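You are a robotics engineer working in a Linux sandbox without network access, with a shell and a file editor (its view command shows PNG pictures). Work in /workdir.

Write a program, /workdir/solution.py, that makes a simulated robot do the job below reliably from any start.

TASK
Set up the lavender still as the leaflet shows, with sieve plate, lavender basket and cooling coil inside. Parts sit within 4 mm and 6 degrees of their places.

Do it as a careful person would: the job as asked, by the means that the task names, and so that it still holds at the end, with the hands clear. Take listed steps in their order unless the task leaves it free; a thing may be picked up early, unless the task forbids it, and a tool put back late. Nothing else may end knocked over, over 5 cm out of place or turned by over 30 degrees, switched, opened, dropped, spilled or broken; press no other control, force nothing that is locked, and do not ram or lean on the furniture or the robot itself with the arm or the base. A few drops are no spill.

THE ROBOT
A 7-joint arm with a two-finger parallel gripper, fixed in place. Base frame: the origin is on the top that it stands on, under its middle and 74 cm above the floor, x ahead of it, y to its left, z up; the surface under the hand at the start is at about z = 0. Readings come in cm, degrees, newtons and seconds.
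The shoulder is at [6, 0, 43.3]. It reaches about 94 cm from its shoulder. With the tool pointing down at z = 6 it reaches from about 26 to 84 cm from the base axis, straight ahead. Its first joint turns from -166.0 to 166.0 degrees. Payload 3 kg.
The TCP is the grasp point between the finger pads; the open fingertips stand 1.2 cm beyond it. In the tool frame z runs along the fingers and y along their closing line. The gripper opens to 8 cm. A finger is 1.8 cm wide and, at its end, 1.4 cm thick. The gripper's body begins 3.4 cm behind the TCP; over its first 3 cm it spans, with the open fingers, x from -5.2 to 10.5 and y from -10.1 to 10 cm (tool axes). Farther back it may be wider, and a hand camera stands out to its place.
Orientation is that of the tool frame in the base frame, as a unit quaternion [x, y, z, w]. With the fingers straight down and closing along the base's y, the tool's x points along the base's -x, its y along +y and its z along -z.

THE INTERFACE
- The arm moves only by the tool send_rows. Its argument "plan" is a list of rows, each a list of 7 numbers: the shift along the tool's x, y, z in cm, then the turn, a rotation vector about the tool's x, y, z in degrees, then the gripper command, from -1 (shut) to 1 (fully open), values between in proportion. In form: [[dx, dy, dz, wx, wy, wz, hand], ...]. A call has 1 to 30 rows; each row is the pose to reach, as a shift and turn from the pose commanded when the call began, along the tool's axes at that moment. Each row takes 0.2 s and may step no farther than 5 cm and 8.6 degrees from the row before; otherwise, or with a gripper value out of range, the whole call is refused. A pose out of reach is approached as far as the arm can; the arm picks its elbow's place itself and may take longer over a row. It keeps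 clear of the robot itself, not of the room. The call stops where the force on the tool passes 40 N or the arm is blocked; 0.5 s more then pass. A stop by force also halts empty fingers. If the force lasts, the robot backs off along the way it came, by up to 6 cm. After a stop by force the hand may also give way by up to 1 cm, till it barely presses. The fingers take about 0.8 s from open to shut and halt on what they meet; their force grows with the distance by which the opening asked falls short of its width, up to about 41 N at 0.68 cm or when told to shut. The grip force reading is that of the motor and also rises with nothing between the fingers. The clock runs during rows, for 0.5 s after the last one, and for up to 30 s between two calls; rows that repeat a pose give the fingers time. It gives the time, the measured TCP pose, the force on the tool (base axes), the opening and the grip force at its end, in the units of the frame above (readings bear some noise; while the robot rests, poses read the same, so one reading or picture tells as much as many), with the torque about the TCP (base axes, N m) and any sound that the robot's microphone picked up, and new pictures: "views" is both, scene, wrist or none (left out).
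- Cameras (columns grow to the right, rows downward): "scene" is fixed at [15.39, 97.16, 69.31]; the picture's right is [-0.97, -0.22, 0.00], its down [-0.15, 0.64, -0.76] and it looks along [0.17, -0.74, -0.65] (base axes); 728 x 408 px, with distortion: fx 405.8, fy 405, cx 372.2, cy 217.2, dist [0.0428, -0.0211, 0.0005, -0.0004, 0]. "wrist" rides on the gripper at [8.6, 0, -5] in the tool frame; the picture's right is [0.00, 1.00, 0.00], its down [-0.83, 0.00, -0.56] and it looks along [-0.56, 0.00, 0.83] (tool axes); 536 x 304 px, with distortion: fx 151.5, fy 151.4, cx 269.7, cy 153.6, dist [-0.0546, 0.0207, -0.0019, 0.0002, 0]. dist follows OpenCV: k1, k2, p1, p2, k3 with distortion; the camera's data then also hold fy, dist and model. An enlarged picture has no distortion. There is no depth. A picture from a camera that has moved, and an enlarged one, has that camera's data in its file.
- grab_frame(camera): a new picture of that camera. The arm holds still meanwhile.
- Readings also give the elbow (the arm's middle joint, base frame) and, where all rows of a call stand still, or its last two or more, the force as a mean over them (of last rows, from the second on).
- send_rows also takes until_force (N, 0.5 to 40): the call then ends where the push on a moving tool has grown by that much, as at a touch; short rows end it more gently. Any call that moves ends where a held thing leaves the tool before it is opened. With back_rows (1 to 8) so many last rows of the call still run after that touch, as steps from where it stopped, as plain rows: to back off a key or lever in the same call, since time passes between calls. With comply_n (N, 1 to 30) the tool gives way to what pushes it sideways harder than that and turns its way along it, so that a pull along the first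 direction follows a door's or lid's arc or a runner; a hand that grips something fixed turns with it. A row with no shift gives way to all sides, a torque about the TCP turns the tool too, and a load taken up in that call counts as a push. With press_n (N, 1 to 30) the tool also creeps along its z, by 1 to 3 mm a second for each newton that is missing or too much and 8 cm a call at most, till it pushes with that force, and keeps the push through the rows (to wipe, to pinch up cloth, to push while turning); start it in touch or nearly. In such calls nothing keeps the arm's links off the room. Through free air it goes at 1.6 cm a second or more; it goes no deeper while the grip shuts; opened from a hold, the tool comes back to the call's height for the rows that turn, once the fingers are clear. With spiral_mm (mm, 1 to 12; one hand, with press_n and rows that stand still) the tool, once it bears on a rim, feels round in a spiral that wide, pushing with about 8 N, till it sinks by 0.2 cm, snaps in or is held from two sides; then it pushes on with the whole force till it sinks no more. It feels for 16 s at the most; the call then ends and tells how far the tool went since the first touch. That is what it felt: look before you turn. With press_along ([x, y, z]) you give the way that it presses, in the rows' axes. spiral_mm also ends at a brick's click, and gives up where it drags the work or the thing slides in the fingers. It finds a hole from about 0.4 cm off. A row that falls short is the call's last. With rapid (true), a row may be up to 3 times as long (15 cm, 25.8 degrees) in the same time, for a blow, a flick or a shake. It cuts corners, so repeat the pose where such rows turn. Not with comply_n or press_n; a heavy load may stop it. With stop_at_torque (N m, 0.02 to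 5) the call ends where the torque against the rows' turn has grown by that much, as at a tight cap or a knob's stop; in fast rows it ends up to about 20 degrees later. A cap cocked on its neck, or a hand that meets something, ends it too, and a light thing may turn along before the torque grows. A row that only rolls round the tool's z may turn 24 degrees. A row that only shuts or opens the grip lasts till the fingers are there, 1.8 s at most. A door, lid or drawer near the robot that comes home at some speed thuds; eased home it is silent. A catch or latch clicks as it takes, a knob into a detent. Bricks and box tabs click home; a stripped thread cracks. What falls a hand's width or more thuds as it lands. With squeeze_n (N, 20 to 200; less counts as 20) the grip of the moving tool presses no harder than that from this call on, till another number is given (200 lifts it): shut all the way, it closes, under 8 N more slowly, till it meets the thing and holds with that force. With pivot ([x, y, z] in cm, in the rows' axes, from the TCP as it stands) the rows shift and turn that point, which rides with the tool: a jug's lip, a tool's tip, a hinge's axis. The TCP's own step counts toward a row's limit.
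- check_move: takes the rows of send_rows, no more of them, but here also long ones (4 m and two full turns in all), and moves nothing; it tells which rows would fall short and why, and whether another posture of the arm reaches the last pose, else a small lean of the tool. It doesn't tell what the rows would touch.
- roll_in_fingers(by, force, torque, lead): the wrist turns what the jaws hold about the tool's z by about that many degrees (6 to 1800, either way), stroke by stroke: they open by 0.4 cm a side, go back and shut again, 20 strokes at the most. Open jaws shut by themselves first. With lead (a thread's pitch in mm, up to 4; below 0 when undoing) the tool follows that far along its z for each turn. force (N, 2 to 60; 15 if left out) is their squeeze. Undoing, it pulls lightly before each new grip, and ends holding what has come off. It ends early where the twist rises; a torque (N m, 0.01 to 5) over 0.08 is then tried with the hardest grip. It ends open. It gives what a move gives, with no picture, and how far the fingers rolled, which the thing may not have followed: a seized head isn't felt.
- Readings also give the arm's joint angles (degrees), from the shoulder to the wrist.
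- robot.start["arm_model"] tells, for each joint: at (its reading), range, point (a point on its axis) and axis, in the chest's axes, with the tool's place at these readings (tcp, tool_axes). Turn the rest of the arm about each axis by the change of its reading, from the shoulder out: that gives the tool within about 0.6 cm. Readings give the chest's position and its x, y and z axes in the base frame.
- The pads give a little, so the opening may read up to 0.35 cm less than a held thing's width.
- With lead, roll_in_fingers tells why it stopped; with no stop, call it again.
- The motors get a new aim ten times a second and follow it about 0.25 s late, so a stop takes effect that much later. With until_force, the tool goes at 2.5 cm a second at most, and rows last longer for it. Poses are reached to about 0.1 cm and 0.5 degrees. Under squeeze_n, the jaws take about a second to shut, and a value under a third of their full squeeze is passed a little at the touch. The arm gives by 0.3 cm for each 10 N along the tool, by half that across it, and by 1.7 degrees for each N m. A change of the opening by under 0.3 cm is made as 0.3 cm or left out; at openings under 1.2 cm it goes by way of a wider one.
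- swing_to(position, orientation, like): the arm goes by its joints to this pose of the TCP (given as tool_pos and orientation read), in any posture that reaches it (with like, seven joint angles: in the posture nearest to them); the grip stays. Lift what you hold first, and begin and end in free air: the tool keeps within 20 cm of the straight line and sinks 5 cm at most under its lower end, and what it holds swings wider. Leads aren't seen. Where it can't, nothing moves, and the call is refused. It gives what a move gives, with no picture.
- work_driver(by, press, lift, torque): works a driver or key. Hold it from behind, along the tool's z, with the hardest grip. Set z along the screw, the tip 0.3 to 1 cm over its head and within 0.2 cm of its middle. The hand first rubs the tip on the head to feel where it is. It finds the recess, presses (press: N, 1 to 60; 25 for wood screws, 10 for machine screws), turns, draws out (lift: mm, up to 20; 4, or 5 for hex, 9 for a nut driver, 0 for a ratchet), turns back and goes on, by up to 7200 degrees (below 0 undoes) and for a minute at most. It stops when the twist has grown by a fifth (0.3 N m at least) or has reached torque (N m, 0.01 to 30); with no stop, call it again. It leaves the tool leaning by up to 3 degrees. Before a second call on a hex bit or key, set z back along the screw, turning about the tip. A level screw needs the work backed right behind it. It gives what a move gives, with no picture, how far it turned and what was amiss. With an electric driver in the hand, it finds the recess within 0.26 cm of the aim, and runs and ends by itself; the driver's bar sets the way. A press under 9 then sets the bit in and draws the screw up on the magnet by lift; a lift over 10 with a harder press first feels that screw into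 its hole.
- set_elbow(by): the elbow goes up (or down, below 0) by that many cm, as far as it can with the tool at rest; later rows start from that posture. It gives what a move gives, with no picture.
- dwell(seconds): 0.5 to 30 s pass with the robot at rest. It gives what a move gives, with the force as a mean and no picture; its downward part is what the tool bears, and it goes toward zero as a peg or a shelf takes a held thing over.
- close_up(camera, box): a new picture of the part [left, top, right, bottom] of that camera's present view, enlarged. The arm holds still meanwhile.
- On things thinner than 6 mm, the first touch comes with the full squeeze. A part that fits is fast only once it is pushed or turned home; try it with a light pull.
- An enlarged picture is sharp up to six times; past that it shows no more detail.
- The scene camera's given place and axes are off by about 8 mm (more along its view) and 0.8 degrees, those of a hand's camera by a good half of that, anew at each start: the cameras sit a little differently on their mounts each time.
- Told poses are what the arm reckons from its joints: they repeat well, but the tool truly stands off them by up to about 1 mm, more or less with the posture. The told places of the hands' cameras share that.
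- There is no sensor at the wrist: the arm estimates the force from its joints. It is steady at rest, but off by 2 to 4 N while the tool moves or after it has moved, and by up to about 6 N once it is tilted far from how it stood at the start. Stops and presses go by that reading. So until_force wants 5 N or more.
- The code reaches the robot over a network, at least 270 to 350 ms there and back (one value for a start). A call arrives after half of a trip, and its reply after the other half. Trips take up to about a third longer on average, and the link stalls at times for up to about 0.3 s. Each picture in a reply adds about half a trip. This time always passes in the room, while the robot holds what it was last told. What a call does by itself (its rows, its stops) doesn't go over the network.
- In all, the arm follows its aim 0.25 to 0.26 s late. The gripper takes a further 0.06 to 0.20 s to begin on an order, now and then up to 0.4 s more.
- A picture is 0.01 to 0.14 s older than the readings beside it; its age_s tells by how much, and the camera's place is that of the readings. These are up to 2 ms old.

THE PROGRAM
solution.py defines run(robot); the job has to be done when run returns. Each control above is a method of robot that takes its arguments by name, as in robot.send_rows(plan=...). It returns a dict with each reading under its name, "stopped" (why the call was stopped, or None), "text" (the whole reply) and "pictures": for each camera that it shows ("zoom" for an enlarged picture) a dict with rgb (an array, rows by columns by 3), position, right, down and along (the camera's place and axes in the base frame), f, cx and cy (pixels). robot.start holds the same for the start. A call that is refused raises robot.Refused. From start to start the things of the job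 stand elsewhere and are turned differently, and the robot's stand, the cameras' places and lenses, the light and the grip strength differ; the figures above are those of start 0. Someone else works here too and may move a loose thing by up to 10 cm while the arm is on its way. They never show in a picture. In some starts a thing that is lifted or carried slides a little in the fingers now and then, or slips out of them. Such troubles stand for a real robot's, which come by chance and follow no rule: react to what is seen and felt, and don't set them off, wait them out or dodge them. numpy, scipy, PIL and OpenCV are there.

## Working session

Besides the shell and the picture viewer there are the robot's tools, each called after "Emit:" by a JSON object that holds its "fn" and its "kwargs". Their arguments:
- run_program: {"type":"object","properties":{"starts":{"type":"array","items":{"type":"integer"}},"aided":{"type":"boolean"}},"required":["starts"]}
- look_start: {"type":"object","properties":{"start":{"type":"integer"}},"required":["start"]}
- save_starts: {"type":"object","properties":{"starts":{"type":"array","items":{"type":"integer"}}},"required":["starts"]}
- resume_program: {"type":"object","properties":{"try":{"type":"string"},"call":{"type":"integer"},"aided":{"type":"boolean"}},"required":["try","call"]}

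Start 0 reads:
clock: 0.0
tool_pos: [46.45, -5.77, 33.55]
orientation: [0.001, 1.0, 0.0, 0.0]
force: [0.0, 0.0, 0.0]
wrist_torque: [0.0, 0.0, 0.0]
gripper_width: 7.99
grip_force: 0.1
joint angles: [-3.6, -15.9, -4.6, 151.5, -1.8, 44.3, -6.8]
elbow: [5.2, -0.59, 75.9]
chest position: [0.0, 0.0, 43.29]
chest axes: [[1.0, -0.0002, 0.0], [0.0002, 1.0, 0.0], [0.0, 0.0, 1.0]]
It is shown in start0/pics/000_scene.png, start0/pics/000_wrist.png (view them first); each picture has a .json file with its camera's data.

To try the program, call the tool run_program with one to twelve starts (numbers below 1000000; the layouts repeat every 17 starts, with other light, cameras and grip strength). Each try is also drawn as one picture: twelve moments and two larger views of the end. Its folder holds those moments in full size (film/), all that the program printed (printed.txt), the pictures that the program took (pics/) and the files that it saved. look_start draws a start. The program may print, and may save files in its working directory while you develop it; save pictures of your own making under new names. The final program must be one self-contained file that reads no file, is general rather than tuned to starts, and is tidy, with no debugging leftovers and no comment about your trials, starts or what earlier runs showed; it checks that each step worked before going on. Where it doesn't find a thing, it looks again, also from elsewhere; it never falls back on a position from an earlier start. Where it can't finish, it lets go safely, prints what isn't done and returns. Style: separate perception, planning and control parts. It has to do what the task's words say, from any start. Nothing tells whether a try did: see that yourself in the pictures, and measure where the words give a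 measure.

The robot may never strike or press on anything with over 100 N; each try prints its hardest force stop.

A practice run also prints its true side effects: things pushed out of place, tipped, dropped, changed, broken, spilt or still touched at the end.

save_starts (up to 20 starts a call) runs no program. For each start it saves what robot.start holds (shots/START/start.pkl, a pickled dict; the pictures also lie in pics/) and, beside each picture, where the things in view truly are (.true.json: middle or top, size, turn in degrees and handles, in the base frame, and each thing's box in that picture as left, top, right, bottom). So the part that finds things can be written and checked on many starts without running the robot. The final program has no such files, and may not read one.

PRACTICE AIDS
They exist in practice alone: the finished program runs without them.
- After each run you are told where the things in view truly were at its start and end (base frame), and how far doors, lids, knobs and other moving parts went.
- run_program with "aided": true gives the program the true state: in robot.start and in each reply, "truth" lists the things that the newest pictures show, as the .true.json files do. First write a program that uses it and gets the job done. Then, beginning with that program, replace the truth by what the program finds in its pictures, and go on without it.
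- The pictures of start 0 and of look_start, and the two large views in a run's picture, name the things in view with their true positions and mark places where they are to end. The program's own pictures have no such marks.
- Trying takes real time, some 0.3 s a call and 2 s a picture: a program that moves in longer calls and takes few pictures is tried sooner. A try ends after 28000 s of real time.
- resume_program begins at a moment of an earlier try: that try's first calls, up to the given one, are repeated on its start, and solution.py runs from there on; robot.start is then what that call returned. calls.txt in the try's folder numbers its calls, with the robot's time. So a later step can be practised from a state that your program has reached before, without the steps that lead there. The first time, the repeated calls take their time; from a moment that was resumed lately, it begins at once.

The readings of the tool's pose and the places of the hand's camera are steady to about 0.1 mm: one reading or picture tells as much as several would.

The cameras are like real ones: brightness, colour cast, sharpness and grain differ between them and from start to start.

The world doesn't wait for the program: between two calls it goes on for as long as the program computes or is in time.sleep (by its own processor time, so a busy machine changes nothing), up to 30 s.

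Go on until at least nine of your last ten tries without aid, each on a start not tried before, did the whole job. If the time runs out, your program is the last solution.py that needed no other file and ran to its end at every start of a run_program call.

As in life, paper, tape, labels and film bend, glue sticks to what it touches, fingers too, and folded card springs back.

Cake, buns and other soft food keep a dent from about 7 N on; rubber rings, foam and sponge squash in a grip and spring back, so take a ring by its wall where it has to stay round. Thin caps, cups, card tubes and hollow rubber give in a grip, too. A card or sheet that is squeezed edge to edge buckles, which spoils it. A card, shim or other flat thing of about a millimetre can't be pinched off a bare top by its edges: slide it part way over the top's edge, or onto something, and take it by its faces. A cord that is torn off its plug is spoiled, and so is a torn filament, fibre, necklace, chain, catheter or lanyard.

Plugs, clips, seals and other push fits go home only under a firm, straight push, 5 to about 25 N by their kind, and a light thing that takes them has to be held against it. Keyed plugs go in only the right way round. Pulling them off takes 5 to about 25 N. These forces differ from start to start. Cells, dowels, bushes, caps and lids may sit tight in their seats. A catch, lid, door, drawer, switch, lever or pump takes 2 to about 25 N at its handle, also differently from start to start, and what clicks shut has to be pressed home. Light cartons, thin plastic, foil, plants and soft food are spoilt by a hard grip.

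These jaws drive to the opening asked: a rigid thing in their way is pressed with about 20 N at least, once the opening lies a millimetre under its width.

```bash
cd /workdir; ls -laR . | head -60; cat start0/pics/*.json; nproc; free -g; python3 -c "import sys, cv2, numpy, scipy; print(sys.version, cv2.__version__, numpy.__version__, scipy.__version__)"
```

```text
.:
total 16
drwxr-xr-x  4 agent agent 4096 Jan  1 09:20 .
drwxr-xr-x 22 root  root  4096 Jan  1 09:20 ..
drwxr-xr-x  2 agent agent 4096 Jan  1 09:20 pics
drwxr-xr-x  3 agent agent 4096 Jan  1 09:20 start0

./pics:
total 8
drwxr-xr-x 2 agent agent 4096 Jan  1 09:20 .
drwxr-xr-x 4 agent agent 4096 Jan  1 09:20 ..

./start0:
total 12
drwxr-xr-x 3 agent agent 4096 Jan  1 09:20 .
drwxr-xr-x 4 agent agent 4096 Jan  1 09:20 ..
drwxr-xr-x 2 agent agent 4096 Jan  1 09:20 pics

./start0/pics:
total 720
drwxr-xr-x 2 agent agent   4096 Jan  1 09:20 .
drwxr-xr-x 3 agent agent   4096 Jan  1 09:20 ..
-rw-r--r-- 1 agent agent    274 Jan  1  1970 000_scene.json
-rw-r--r-- 1 agent agent 455088 Jan  1  1970 000_scene.png
-rw-r--r-- 1 agent agent    270 Jan  1  1970 000_wrist.json
-rw-r--r-- 1 agent agent 258486 Jan  1  1970 000_wrist.png
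{"position": [15.39, 97.16, 69.31], "right": [-0.9746, -0.2241, 0.0], "down": [-0.1466, 0.6374, -0.7565], "along": [0.1695, -0.7372, -0.654], "f": 405.8, "cx": 372.2, "cy": 217.2, "fy": 405.0, "dist": [0.0428, -0.0211, 0.0005, -0.0004, 0], "model": "radial", "age_s": 0.085}{"position": [37.73, -5.83, 38.68], "right": [0.0016, 1.0, -0.0006], "down": [0.826, -0.001, 0.5637], "along": [0.5637, -0.0014, -0.826], "f": 151.5, "cx": 269.7, "cy": 153.6, "fy": 151.4, "dist": [-0.0546, 0.0207, -0.0019, 0.0002, 0], "model": "radial", "age_s": 0.045}2
               total        used        free      shared  buff/cache   available
Mem:               3           0           3           0           0           3
Swap:              0           0           0
3.13.15 (main, Aug  5 2026, 12:25:43) [GCC 15.3.0] 4.12.0 2.3.5 1.16.1
```

View /workdir/start0/pics/000_scene.png

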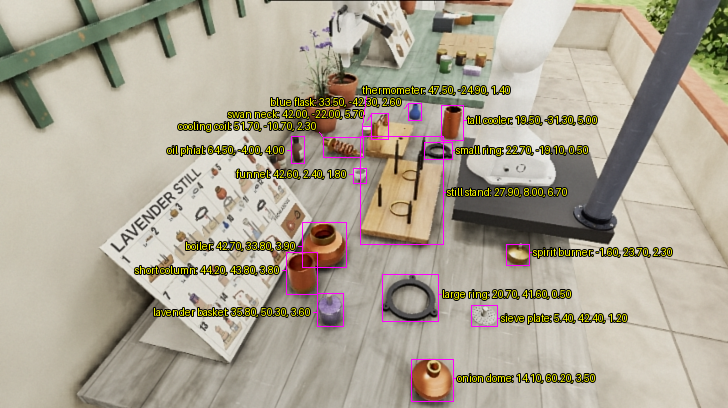

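View /workdir/start0/pics/000_wrist.png

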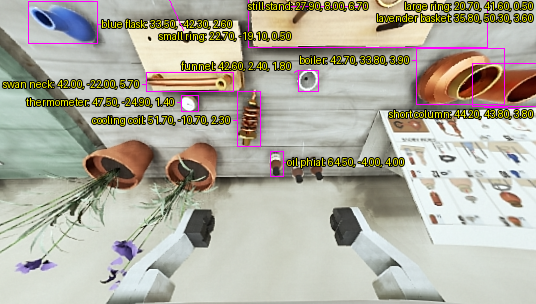

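Emit:
{"fn": "save_starts", "kwargs": {"starts": [0,1,2,3,4,5,6,7,8,9,10,11,12,13,14,15,16]}}

```text
shots/0: start.pkl, pics/000_scene.true.json, pics/000_wrist.true.json
shots/1: start.pkl, pics/000_scene.true.json, pics/000_wrist.true.json
shots/2: start.pkl, pics/000_scene.true.json, pics/000_wrist.true.json
shots/3: start.pkl, pics/000_scene.true.json, pics/000_wrist.true.json
shots/4: start.pkl, pics/000_scene.true.json, pics/000_wrist.true.json
shots/5: start.pkl, pics/000_scene.true.json, pics/000_wrist.true.json
shots/6: start.pkl, pics/000_scene.true.json, pics/000_wrist.true.json
shots/7: start.pkl, pics/000_scene.true.json, pics/000_wrist.true.json
shots/8: start.pkl, pics/000_scene.true.json, pics/000_wrist.true.json
shots/9: start.pkl, pics/000_scene.true.json, pics/000_wrist.true.json
shots/10: start.pkl, pics/000_scene.true.json, pics/000_wrist.true.json
shots/11: start.pkl, pics/000_scene.true.json, pics/000_wrist.true.json
shots/12: start.pkl, pics/000_scene.true.json, pics/000_wrist.true.json
shots/13: start.pkl, pics/000_scene.true.json, pics/000_wrist.true.json
shots/14: start.pkl, pics/000_scene.true.json, pics/000_wrist.true.json
shots/15: start.pkl, pics/000_scene.true.json, pics/000_wrist.true.json
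shots/16: start.pkl, pics/000_scene.true.json, pics/000_wrist.true.json
```

Emit:
{"fn": "look_start", "kwargs": {"start": 1}}

```text
clock: 0.0
tool_pos: [38.42, -28.97, 31.11]
orientation: [0.001, 1.0, 0.0, 0.0]
force: [0.0, 0.0, 0.0]
wrist_torque: [0.0, 0.0, 0.0]
gripper_width: 7.99
grip_force: 0.0
joint angles: [-41.4, -8.4, -0.4, 148.1, -0.1, 40.4, -41.6]
elbow: [8.61, -2.39, 75.81]
chest position: [-0.01, 0.02, 43.29]
chest axes: [[1.0, -0.0002, 0.0], [0.0002, 1.0, 0.0], [0.0, 0.0, 1.0]]
pictures: runs/002_start1/pics/000_scene.png, runs/002_start1/pics/000_wrist.png
```

```bash
cd /workdir; ls -R shots/0 runs; cat shots/0/pics/000_scene.true.json; echo; cat shots/0/pics/000_wrist.true.json; python3 -c "
import pickle
d=pickle.load(open('shots/0/start.pkl','rb'))
for k,v in d.items():
    if k=='pictures':
        for c,p in v.items():
            print(c,{a:(b if a!='rgb' else b.shape) for a,b in p.items()})
    else: print(k,v)
"
```

```text
runs:
002_start1

runs/002_start1:
pics

runs/002_start1/pics:
000_scene.json
000_scene.png
000_wrist.json
000_wrist.png

shots/0:
pics
start.pkl

shots/0/pics:
000_scene.json
000_scene.png
000_scene.true.json
000_wrist.json
000_wrist.png
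000_wrist.true.json
{"time_s": 0.0, "things": [{"name": "still stand", "centre": [27.9, 8.0, 6.7], "size": [34.0, 17.0, 13.4], "yaw": -90.0, "tilt": 0, "foot_top_z": [0.0, 13.4], "box": [360, 136, 443, 244]}, {"name": "spirit burner", "centre": [-1.6, 23.7, 2.3], "size": [5.0, 5.0, 4.5], "yaw": -3.0, "tilt": 0, "foot_top_z": [0.0, 4.5], "box": [506, 244, 529, 265]}, {"name": "large ring", "centre": [20.7, 41.6, 0.5], "size": [11.5, 11.8, 1.0], "yaw": -174.0, "tilt": 0, "foot_top_z": [0.0, 1.0], "box": [382, 274, 438, 321]}, {"name": "boiler", "centre": [42.7, 33.8, 3.9], "size": [9.8, 10.0, 7.8], "yaw": -86.0, "tilt": 0, "foot_top_z": [0.0, 7.8], "box": [302, 222, 346, 267]}, {"name": "sieve plate", "centre": [5.4, 42.4, 1.2], "size": [5.0, 5.0, 2.4], "yaw": -5.0, "tilt": 0, "foot_top_z": [0.0, 2.4], "box": [471, 305, 497, 326]}, {"name": "short column", "centre": [44.2, 43.8, 3.8], "size": [5.8, 5.8, 7.5], "yaw": -85.0, "tilt": 0, "foot_top_z": [0.0, 7.5], "box": [286, 252, 317, 294]}, {"name": "lavender basket", "centre": [35.8, 50.3, 3.6], "size": [4.7, 4.7, 7.1], "yaw": 66.0, "tilt": 0, "foot_top_z": [0.0, 7.1], "box": [317, 293, 343, 326]}, {"name": "onion dome", "centre": [14.1, 60.2, 3.5], "size": [7.0, 7.2, 7.0], "yaw": 1.0, "tilt": 0, "foot_top_z": [0.0, 7.0], "box": [411, 359, 453, 401]}, {"name": "blue flask", "centre": [33.5, -42.3, 2.6], "size": [4.4, 4.4, 5.2], "yaw": 170.0, "tilt": 0, "foot_top_z": [0.0, 5.2], "box": [408, 103, 421, 120]}, {"name": "funnel", "centre": [42.6, 2.4, 1.8], "size": [4.0, 4.0, 3.6], "yaw": -73.0, "tilt": 0, "foot_top_z": [0.0, 3.6], "box": [353, 168, 366, 183]}, {"name": "small ring", "centre": [22.7, -19.1, 0.5], "size": [9.5, 9.4, 1.0], "yaw": -57.0, "tilt": 0, "foot_top_z": [0.0, 1.0], "box": [424, 142, 452, 159]}, {"name": "tall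 cooler", "centre": [19.5, -31.3, 5.0], "size": [5.7, 5.8, 10.0], "yaw": -117.0, "tilt": 0, "foot_top_z": [0.0, 10.0], "box": [441, 105, 463, 140]}, {"name": "cooling coil", "centre": [51.7, -10.7, 2.3], "size": [5.1, 5.1, 14.0], "yaw": 77.0, "tilt": 86, "foot_top_z": [-0.7, 5.2], "box": [323, 137, 363, 157]}, {"name": "swan neck", "centre": [42.0, -22.0, 5.7], "size": [18.0, 2.0, 10.1], "yaw": -90.0, "tilt": 0, "foot_top_z": [0.6, 10.7], "box": [371, 113, 388, 139]}, {"name": "thermometer", "centre": [47.5, -24.9, 1.4], "size": [3.4, 3.4, 2.8], "yaw": -130.0, "tilt": 0, "foot_top_z": [0.0, 2.8], "box": [362, 126, 371, 136]}, {"name": "oil phial", "centre": [64.5, -4.0, 4.0], "size": [3.4, 3.4, 8.0], "yaw": -70.0, "tilt": 0, "foot_top_z": [0.0, 8.0], "box": [291, 136, 304, 163]}]}
{"time_s": 0.0, "things": [{"name": "still stand", "centre": [27.9, 8.0, 6.7], "size": [34.0, 17.0, 13.4], "yaw": -90.0, "tilt": 0, "foot_top_z": [0.0, 13.4], "box": [248, -71, 487, 47]}, {"name": "spirit burner", "centre": [-1.6, 23.7, 2.3], "size": [5.0, 5.0, 4.5], "yaw": -3.0, "tilt": 0, "foot_top_z": [0.0, 4.5]}, {"name": "large ring", "centre": [20.7, 41.6, 0.5], "size": [11.5, 11.8, 1.0], "yaw": -174.0, "tilt": 0, "foot_top_z": [0.0, 1.0], "box": [605, -168, 779, -77]}, {"name": "boiler", "centre": [42.7, 33.8, 3.9], "size": [9.8, 10.0, 7.8], "yaw": -86.0, "tilt": 0, "foot_top_z": [0.0, 7.8], "box": [416, 48, 504, 104]}, {"name": "sieve plate", "centre": [5.4, 42.4, 1.2], "size": [5.0, 5.0, 2.4], "yaw": -5.0, "tilt": 0, "foot_top_z": [0.0, 2.4]}, {"name": "short column", "centre": [44.2, 43.8, 3.8], "size": [5.8, 5.8, 7.5], "yaw": -85.0, "tilt": 0, "foot_top_z": [0.0, 7.5], "box": [472, 63, 566, 106]}, {"name": "lavender basket", "centre": [35.8, 50.3, 3.6], "size": [4.7, 4.7, 7.1], "yaw":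 66.0, "tilt": 0, "foot_top_z": [0.0, 7.1], "box": [543, -36, 753, 47]}, {"name": "onion dome", "centre": [14.1, 60.2, 3.5], "size": [7.0, 7.2, 7.0], "yaw": 1.0, "tilt": 0, "foot_top_z": [0.0, 7.0]}, {"name": "blue flask", "centre": [33.5, -42.3, 2.6], "size": [4.4, 4.4, 5.2], "yaw": 170.0, "tilt": 0, "foot_top_z": [0.0, 5.2], "box": [28, 1, 97, 43]}, {"name": "funnel", "centre": [42.6, 2.4, 1.8], "size": [4.0, 4.0, 3.6], "yaw": -73.0, "tilt": 0, "foot_top_z": [0.0, 3.6], "box": [298, 70, 318, 91]}, {"name": "small ring", "centre": [22.7, -19.1, 0.5], "size": [9.5, 9.4, 1.0], "yaw": -57.0, "tilt": 0, "foot_top_z": [0.0, 1.0], "box": [159, -52, 207, -22]}, {"name": "tall cooler", "centre": [19.5, -31.3, 5.0], "size": [5.7, 5.8, 10.0], "yaw": -117.0, "tilt": 0, "foot_top_z": [0.0, 10.0]}, {"name": "cooling coil", "centre": [51.7, -10.7, 2.3], "size": [5.1, 5.1, 14.0], "yaw": 77.0, "tilt": 86, "foot_top_z": [-0.7, 5.2], "box": [237, 91, 260, 146]}, {"name": "swan neck", "centre": [42.0, -22.0, 5.7], "size": [18.0, 2.0, 10.1], "yaw": -90.0, "tilt": 0, "foot_top_z": [0.6, 10.7], "box": [146, 72, 233, 91]}, {"name": "thermometer", "centre": [47.5, -24.9, 1.4], "size": [3.4, 3.4, 2.8], "yaw": -130.0, "tilt": 0, "foot_top_z": [0.0, 2.8], "box": [181, 95, 198, 111]}, {"name": "oil phial", "centre": [64.5, -4.0, 4.0], "size": [3.4, 3.4, 8.0], "yaw": -70.0, "tilt": 0, "foot_top_z": [0.0, 8.0], "box": [270, 151, 283, 176]}]}stopped None
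text clock: 0.0
tool_pos: [46.45, -5.77, 33.55]
orientation: [0.001, 1.0, 0.0, 0.0]
force: [0.0, 0.0, 0.0]
wrist_torque: [0.0, 0.0, 0.0]
gripper_width: 7.99
grip_force: 0.1
joint angles: [-3.6, -15.9, -4.6, 151.5, -1.8, 44.3, -6.8]
elbow: [5.2, -0.59, 75.9]
chest position: [0.0, 0.0, 43.29]
chest axes: [[1.0, -0.0002, 0.0], [0.0002, 1.0, 0.0], [0.0, 0.0, 1.0]]
clock 0.0
tool_pos [46.45, -5.77, 33.55]
orientation [0.001, 1.0, 0.0, 0.0]
force [0.0, 0.0, 0.0]
wrist_torque [0.0, 0.0, 0.0]
gripper_width 7.99
grip_force 0.1
joint angles [-3.6, -15.9, -4.6, 151.5, -1.8, 44.3, -6.8]
elbow [5.2, -0.59, 75.9]
chest position [0.0, 0.0, 43.29]
chest axes [[1.0, -0.0002, 0.0], [0.0002, 1.0, 0.0], [0.0, 0.0, 1.0]]
scene {'position': array([15.39, 97.16, 69.31]), 'right': array([-0.9746, -0.2241,  0.    ]), 'down': array([-0.1466,  0.6374, -0.7565]), 'along': array([ 0.1695, -0.7372, -0.654 ]), 'f': 405.8, 'cx': 372.2, 'cy': 217.2, 'fy': 405.0, 'dist': array([ 0.0428, -0.0211,  0.0005, -0.0004,  0.    ]), 'model': 'radial', 'age_s': 0.085, 'rgb': (408, 728, 3)}
wrist {'position': array([37.73, -5.83, 38.68]), 'right': array([ 1.6e-03,  1.0e+00, -6.0e-04]), 'down': array([ 0.826 , -0.001 ,  0.5637]), 'along': array([ 0.5637, -0.0014, -0.826 ]), 'f': 151.5, 'cx': 269.7, 'cy': 153.6, 'fy': 151.4, 'dist': array([-0.0546,  0.0207, -0.0019,  0.0002,  0.    ]), 'model': 'radial', 'age_s': 0.045, 'rgb': (304, 536, 3)}
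arm_model {'at': [-3.61, -15.86, -4.63, 151.51, -1.77, 44.29, -6.75], 'range': [[-164.0, 164.0], [-99.0, 99.0], [-164.0, 164.0], [6.0, 174.0], [-164.0, 164.0], [-33.0, 179.0], [-209.0, 119.0]], 'point': [[6.0, 0.0, 0.0], [6.0, 0.0, 0.0], [-2.62, 0.54, 30.4], [5.23, -0.62, 32.65], [37.7, -4.73, 10.94], [37.7, -4.73, 10.94], [46.45, -5.77, 0.24]], 'axis': [[0.0, 0.0, 1.0], [0.0629, 0.998, 0.0], [-0.2728, 0.0172, 0.9619], [0.1402, 0.9899, 0.0221], [0.6938, -0.0823, -0.7155], [0.1183, 0.993, 0.0004], [0.0006, 0.0004, -1.0]], 'slides': [False, False, False, False, False, False, False], 'tcp': [46.45, -5.77, -9.76], 'tool_axes': [[-1.0, 0.0007, -0.0006], [0.0007, 1.0, 0.0004], [0.0006, 0.0004, -1.0]]}
```

View /workdir/runs/002_start1/pics/000_scene.png

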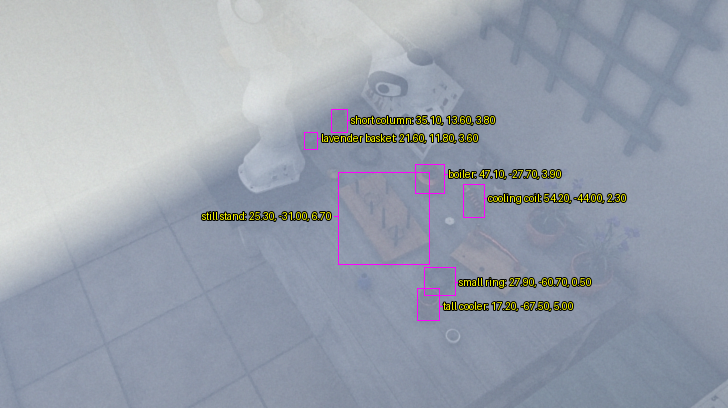

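```bash
cd /workdir; mkdir -p v; cat > mont.py <<'E'
import pickle, numpy as np, cv2, sys
def load(s): return pickle.load(open(f'shots/{s}/start.pkl','rb'))
for cam in ['scene','wrist']:
    ims=[]
    for s in range(17):
        im=load(s)['pictures'][cam]['rgb'][:,:,::-1].copy()
        cv2.putText(im,str(s),(5,25),0,0.9,(0,0,255),2)
        ims.append(im)
    ims.append(np.zeros_like(ims[0]))
    if cam=='scene':
        for k in range(3):
            cv2.imwrite(f'v/{cam}{k}.png',np.vstack([np.hstack(ims[k*6+i*2:k*6+i*2+2]) for i in range(3)]))
    else:
        for k in range(2):
            cv2.imwrite(f'v/{cam}{k}.png',np.vstack([np.hstack(ims[k*9+i*3:k*9+i*3+3]) for i in range(3)]))
E
python3 mont.py
```

```text
(no output)
```

View /workdir/v/scene0.png

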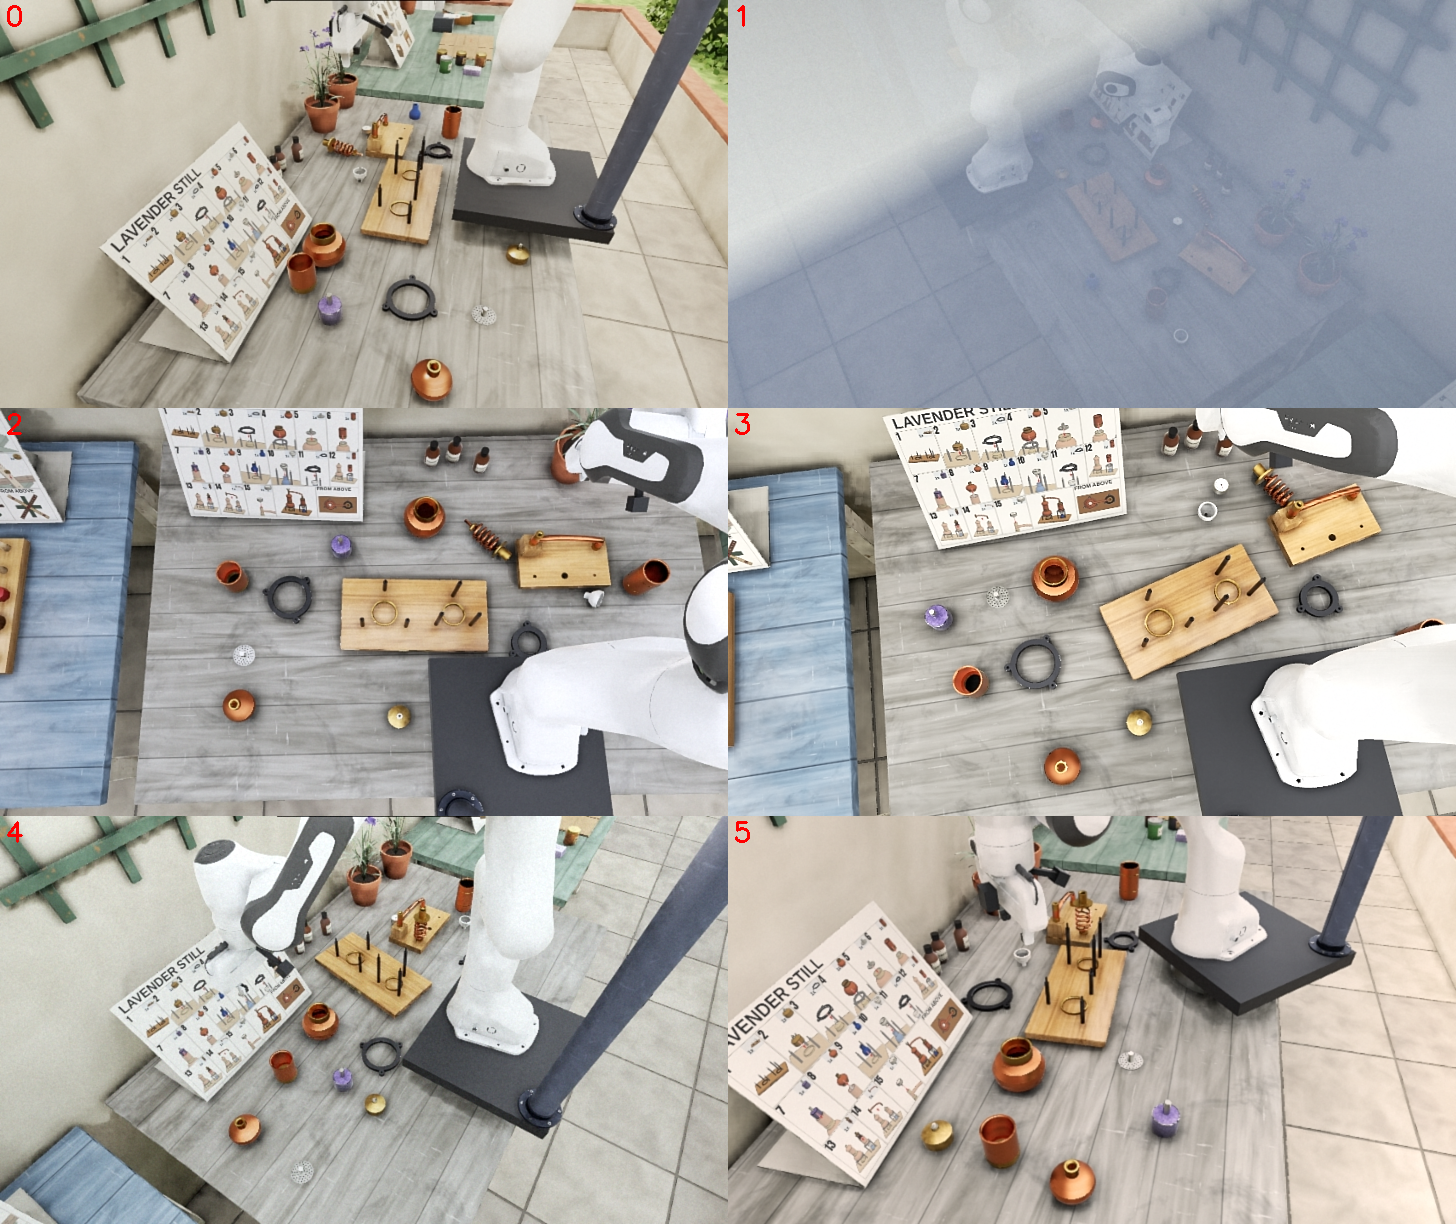

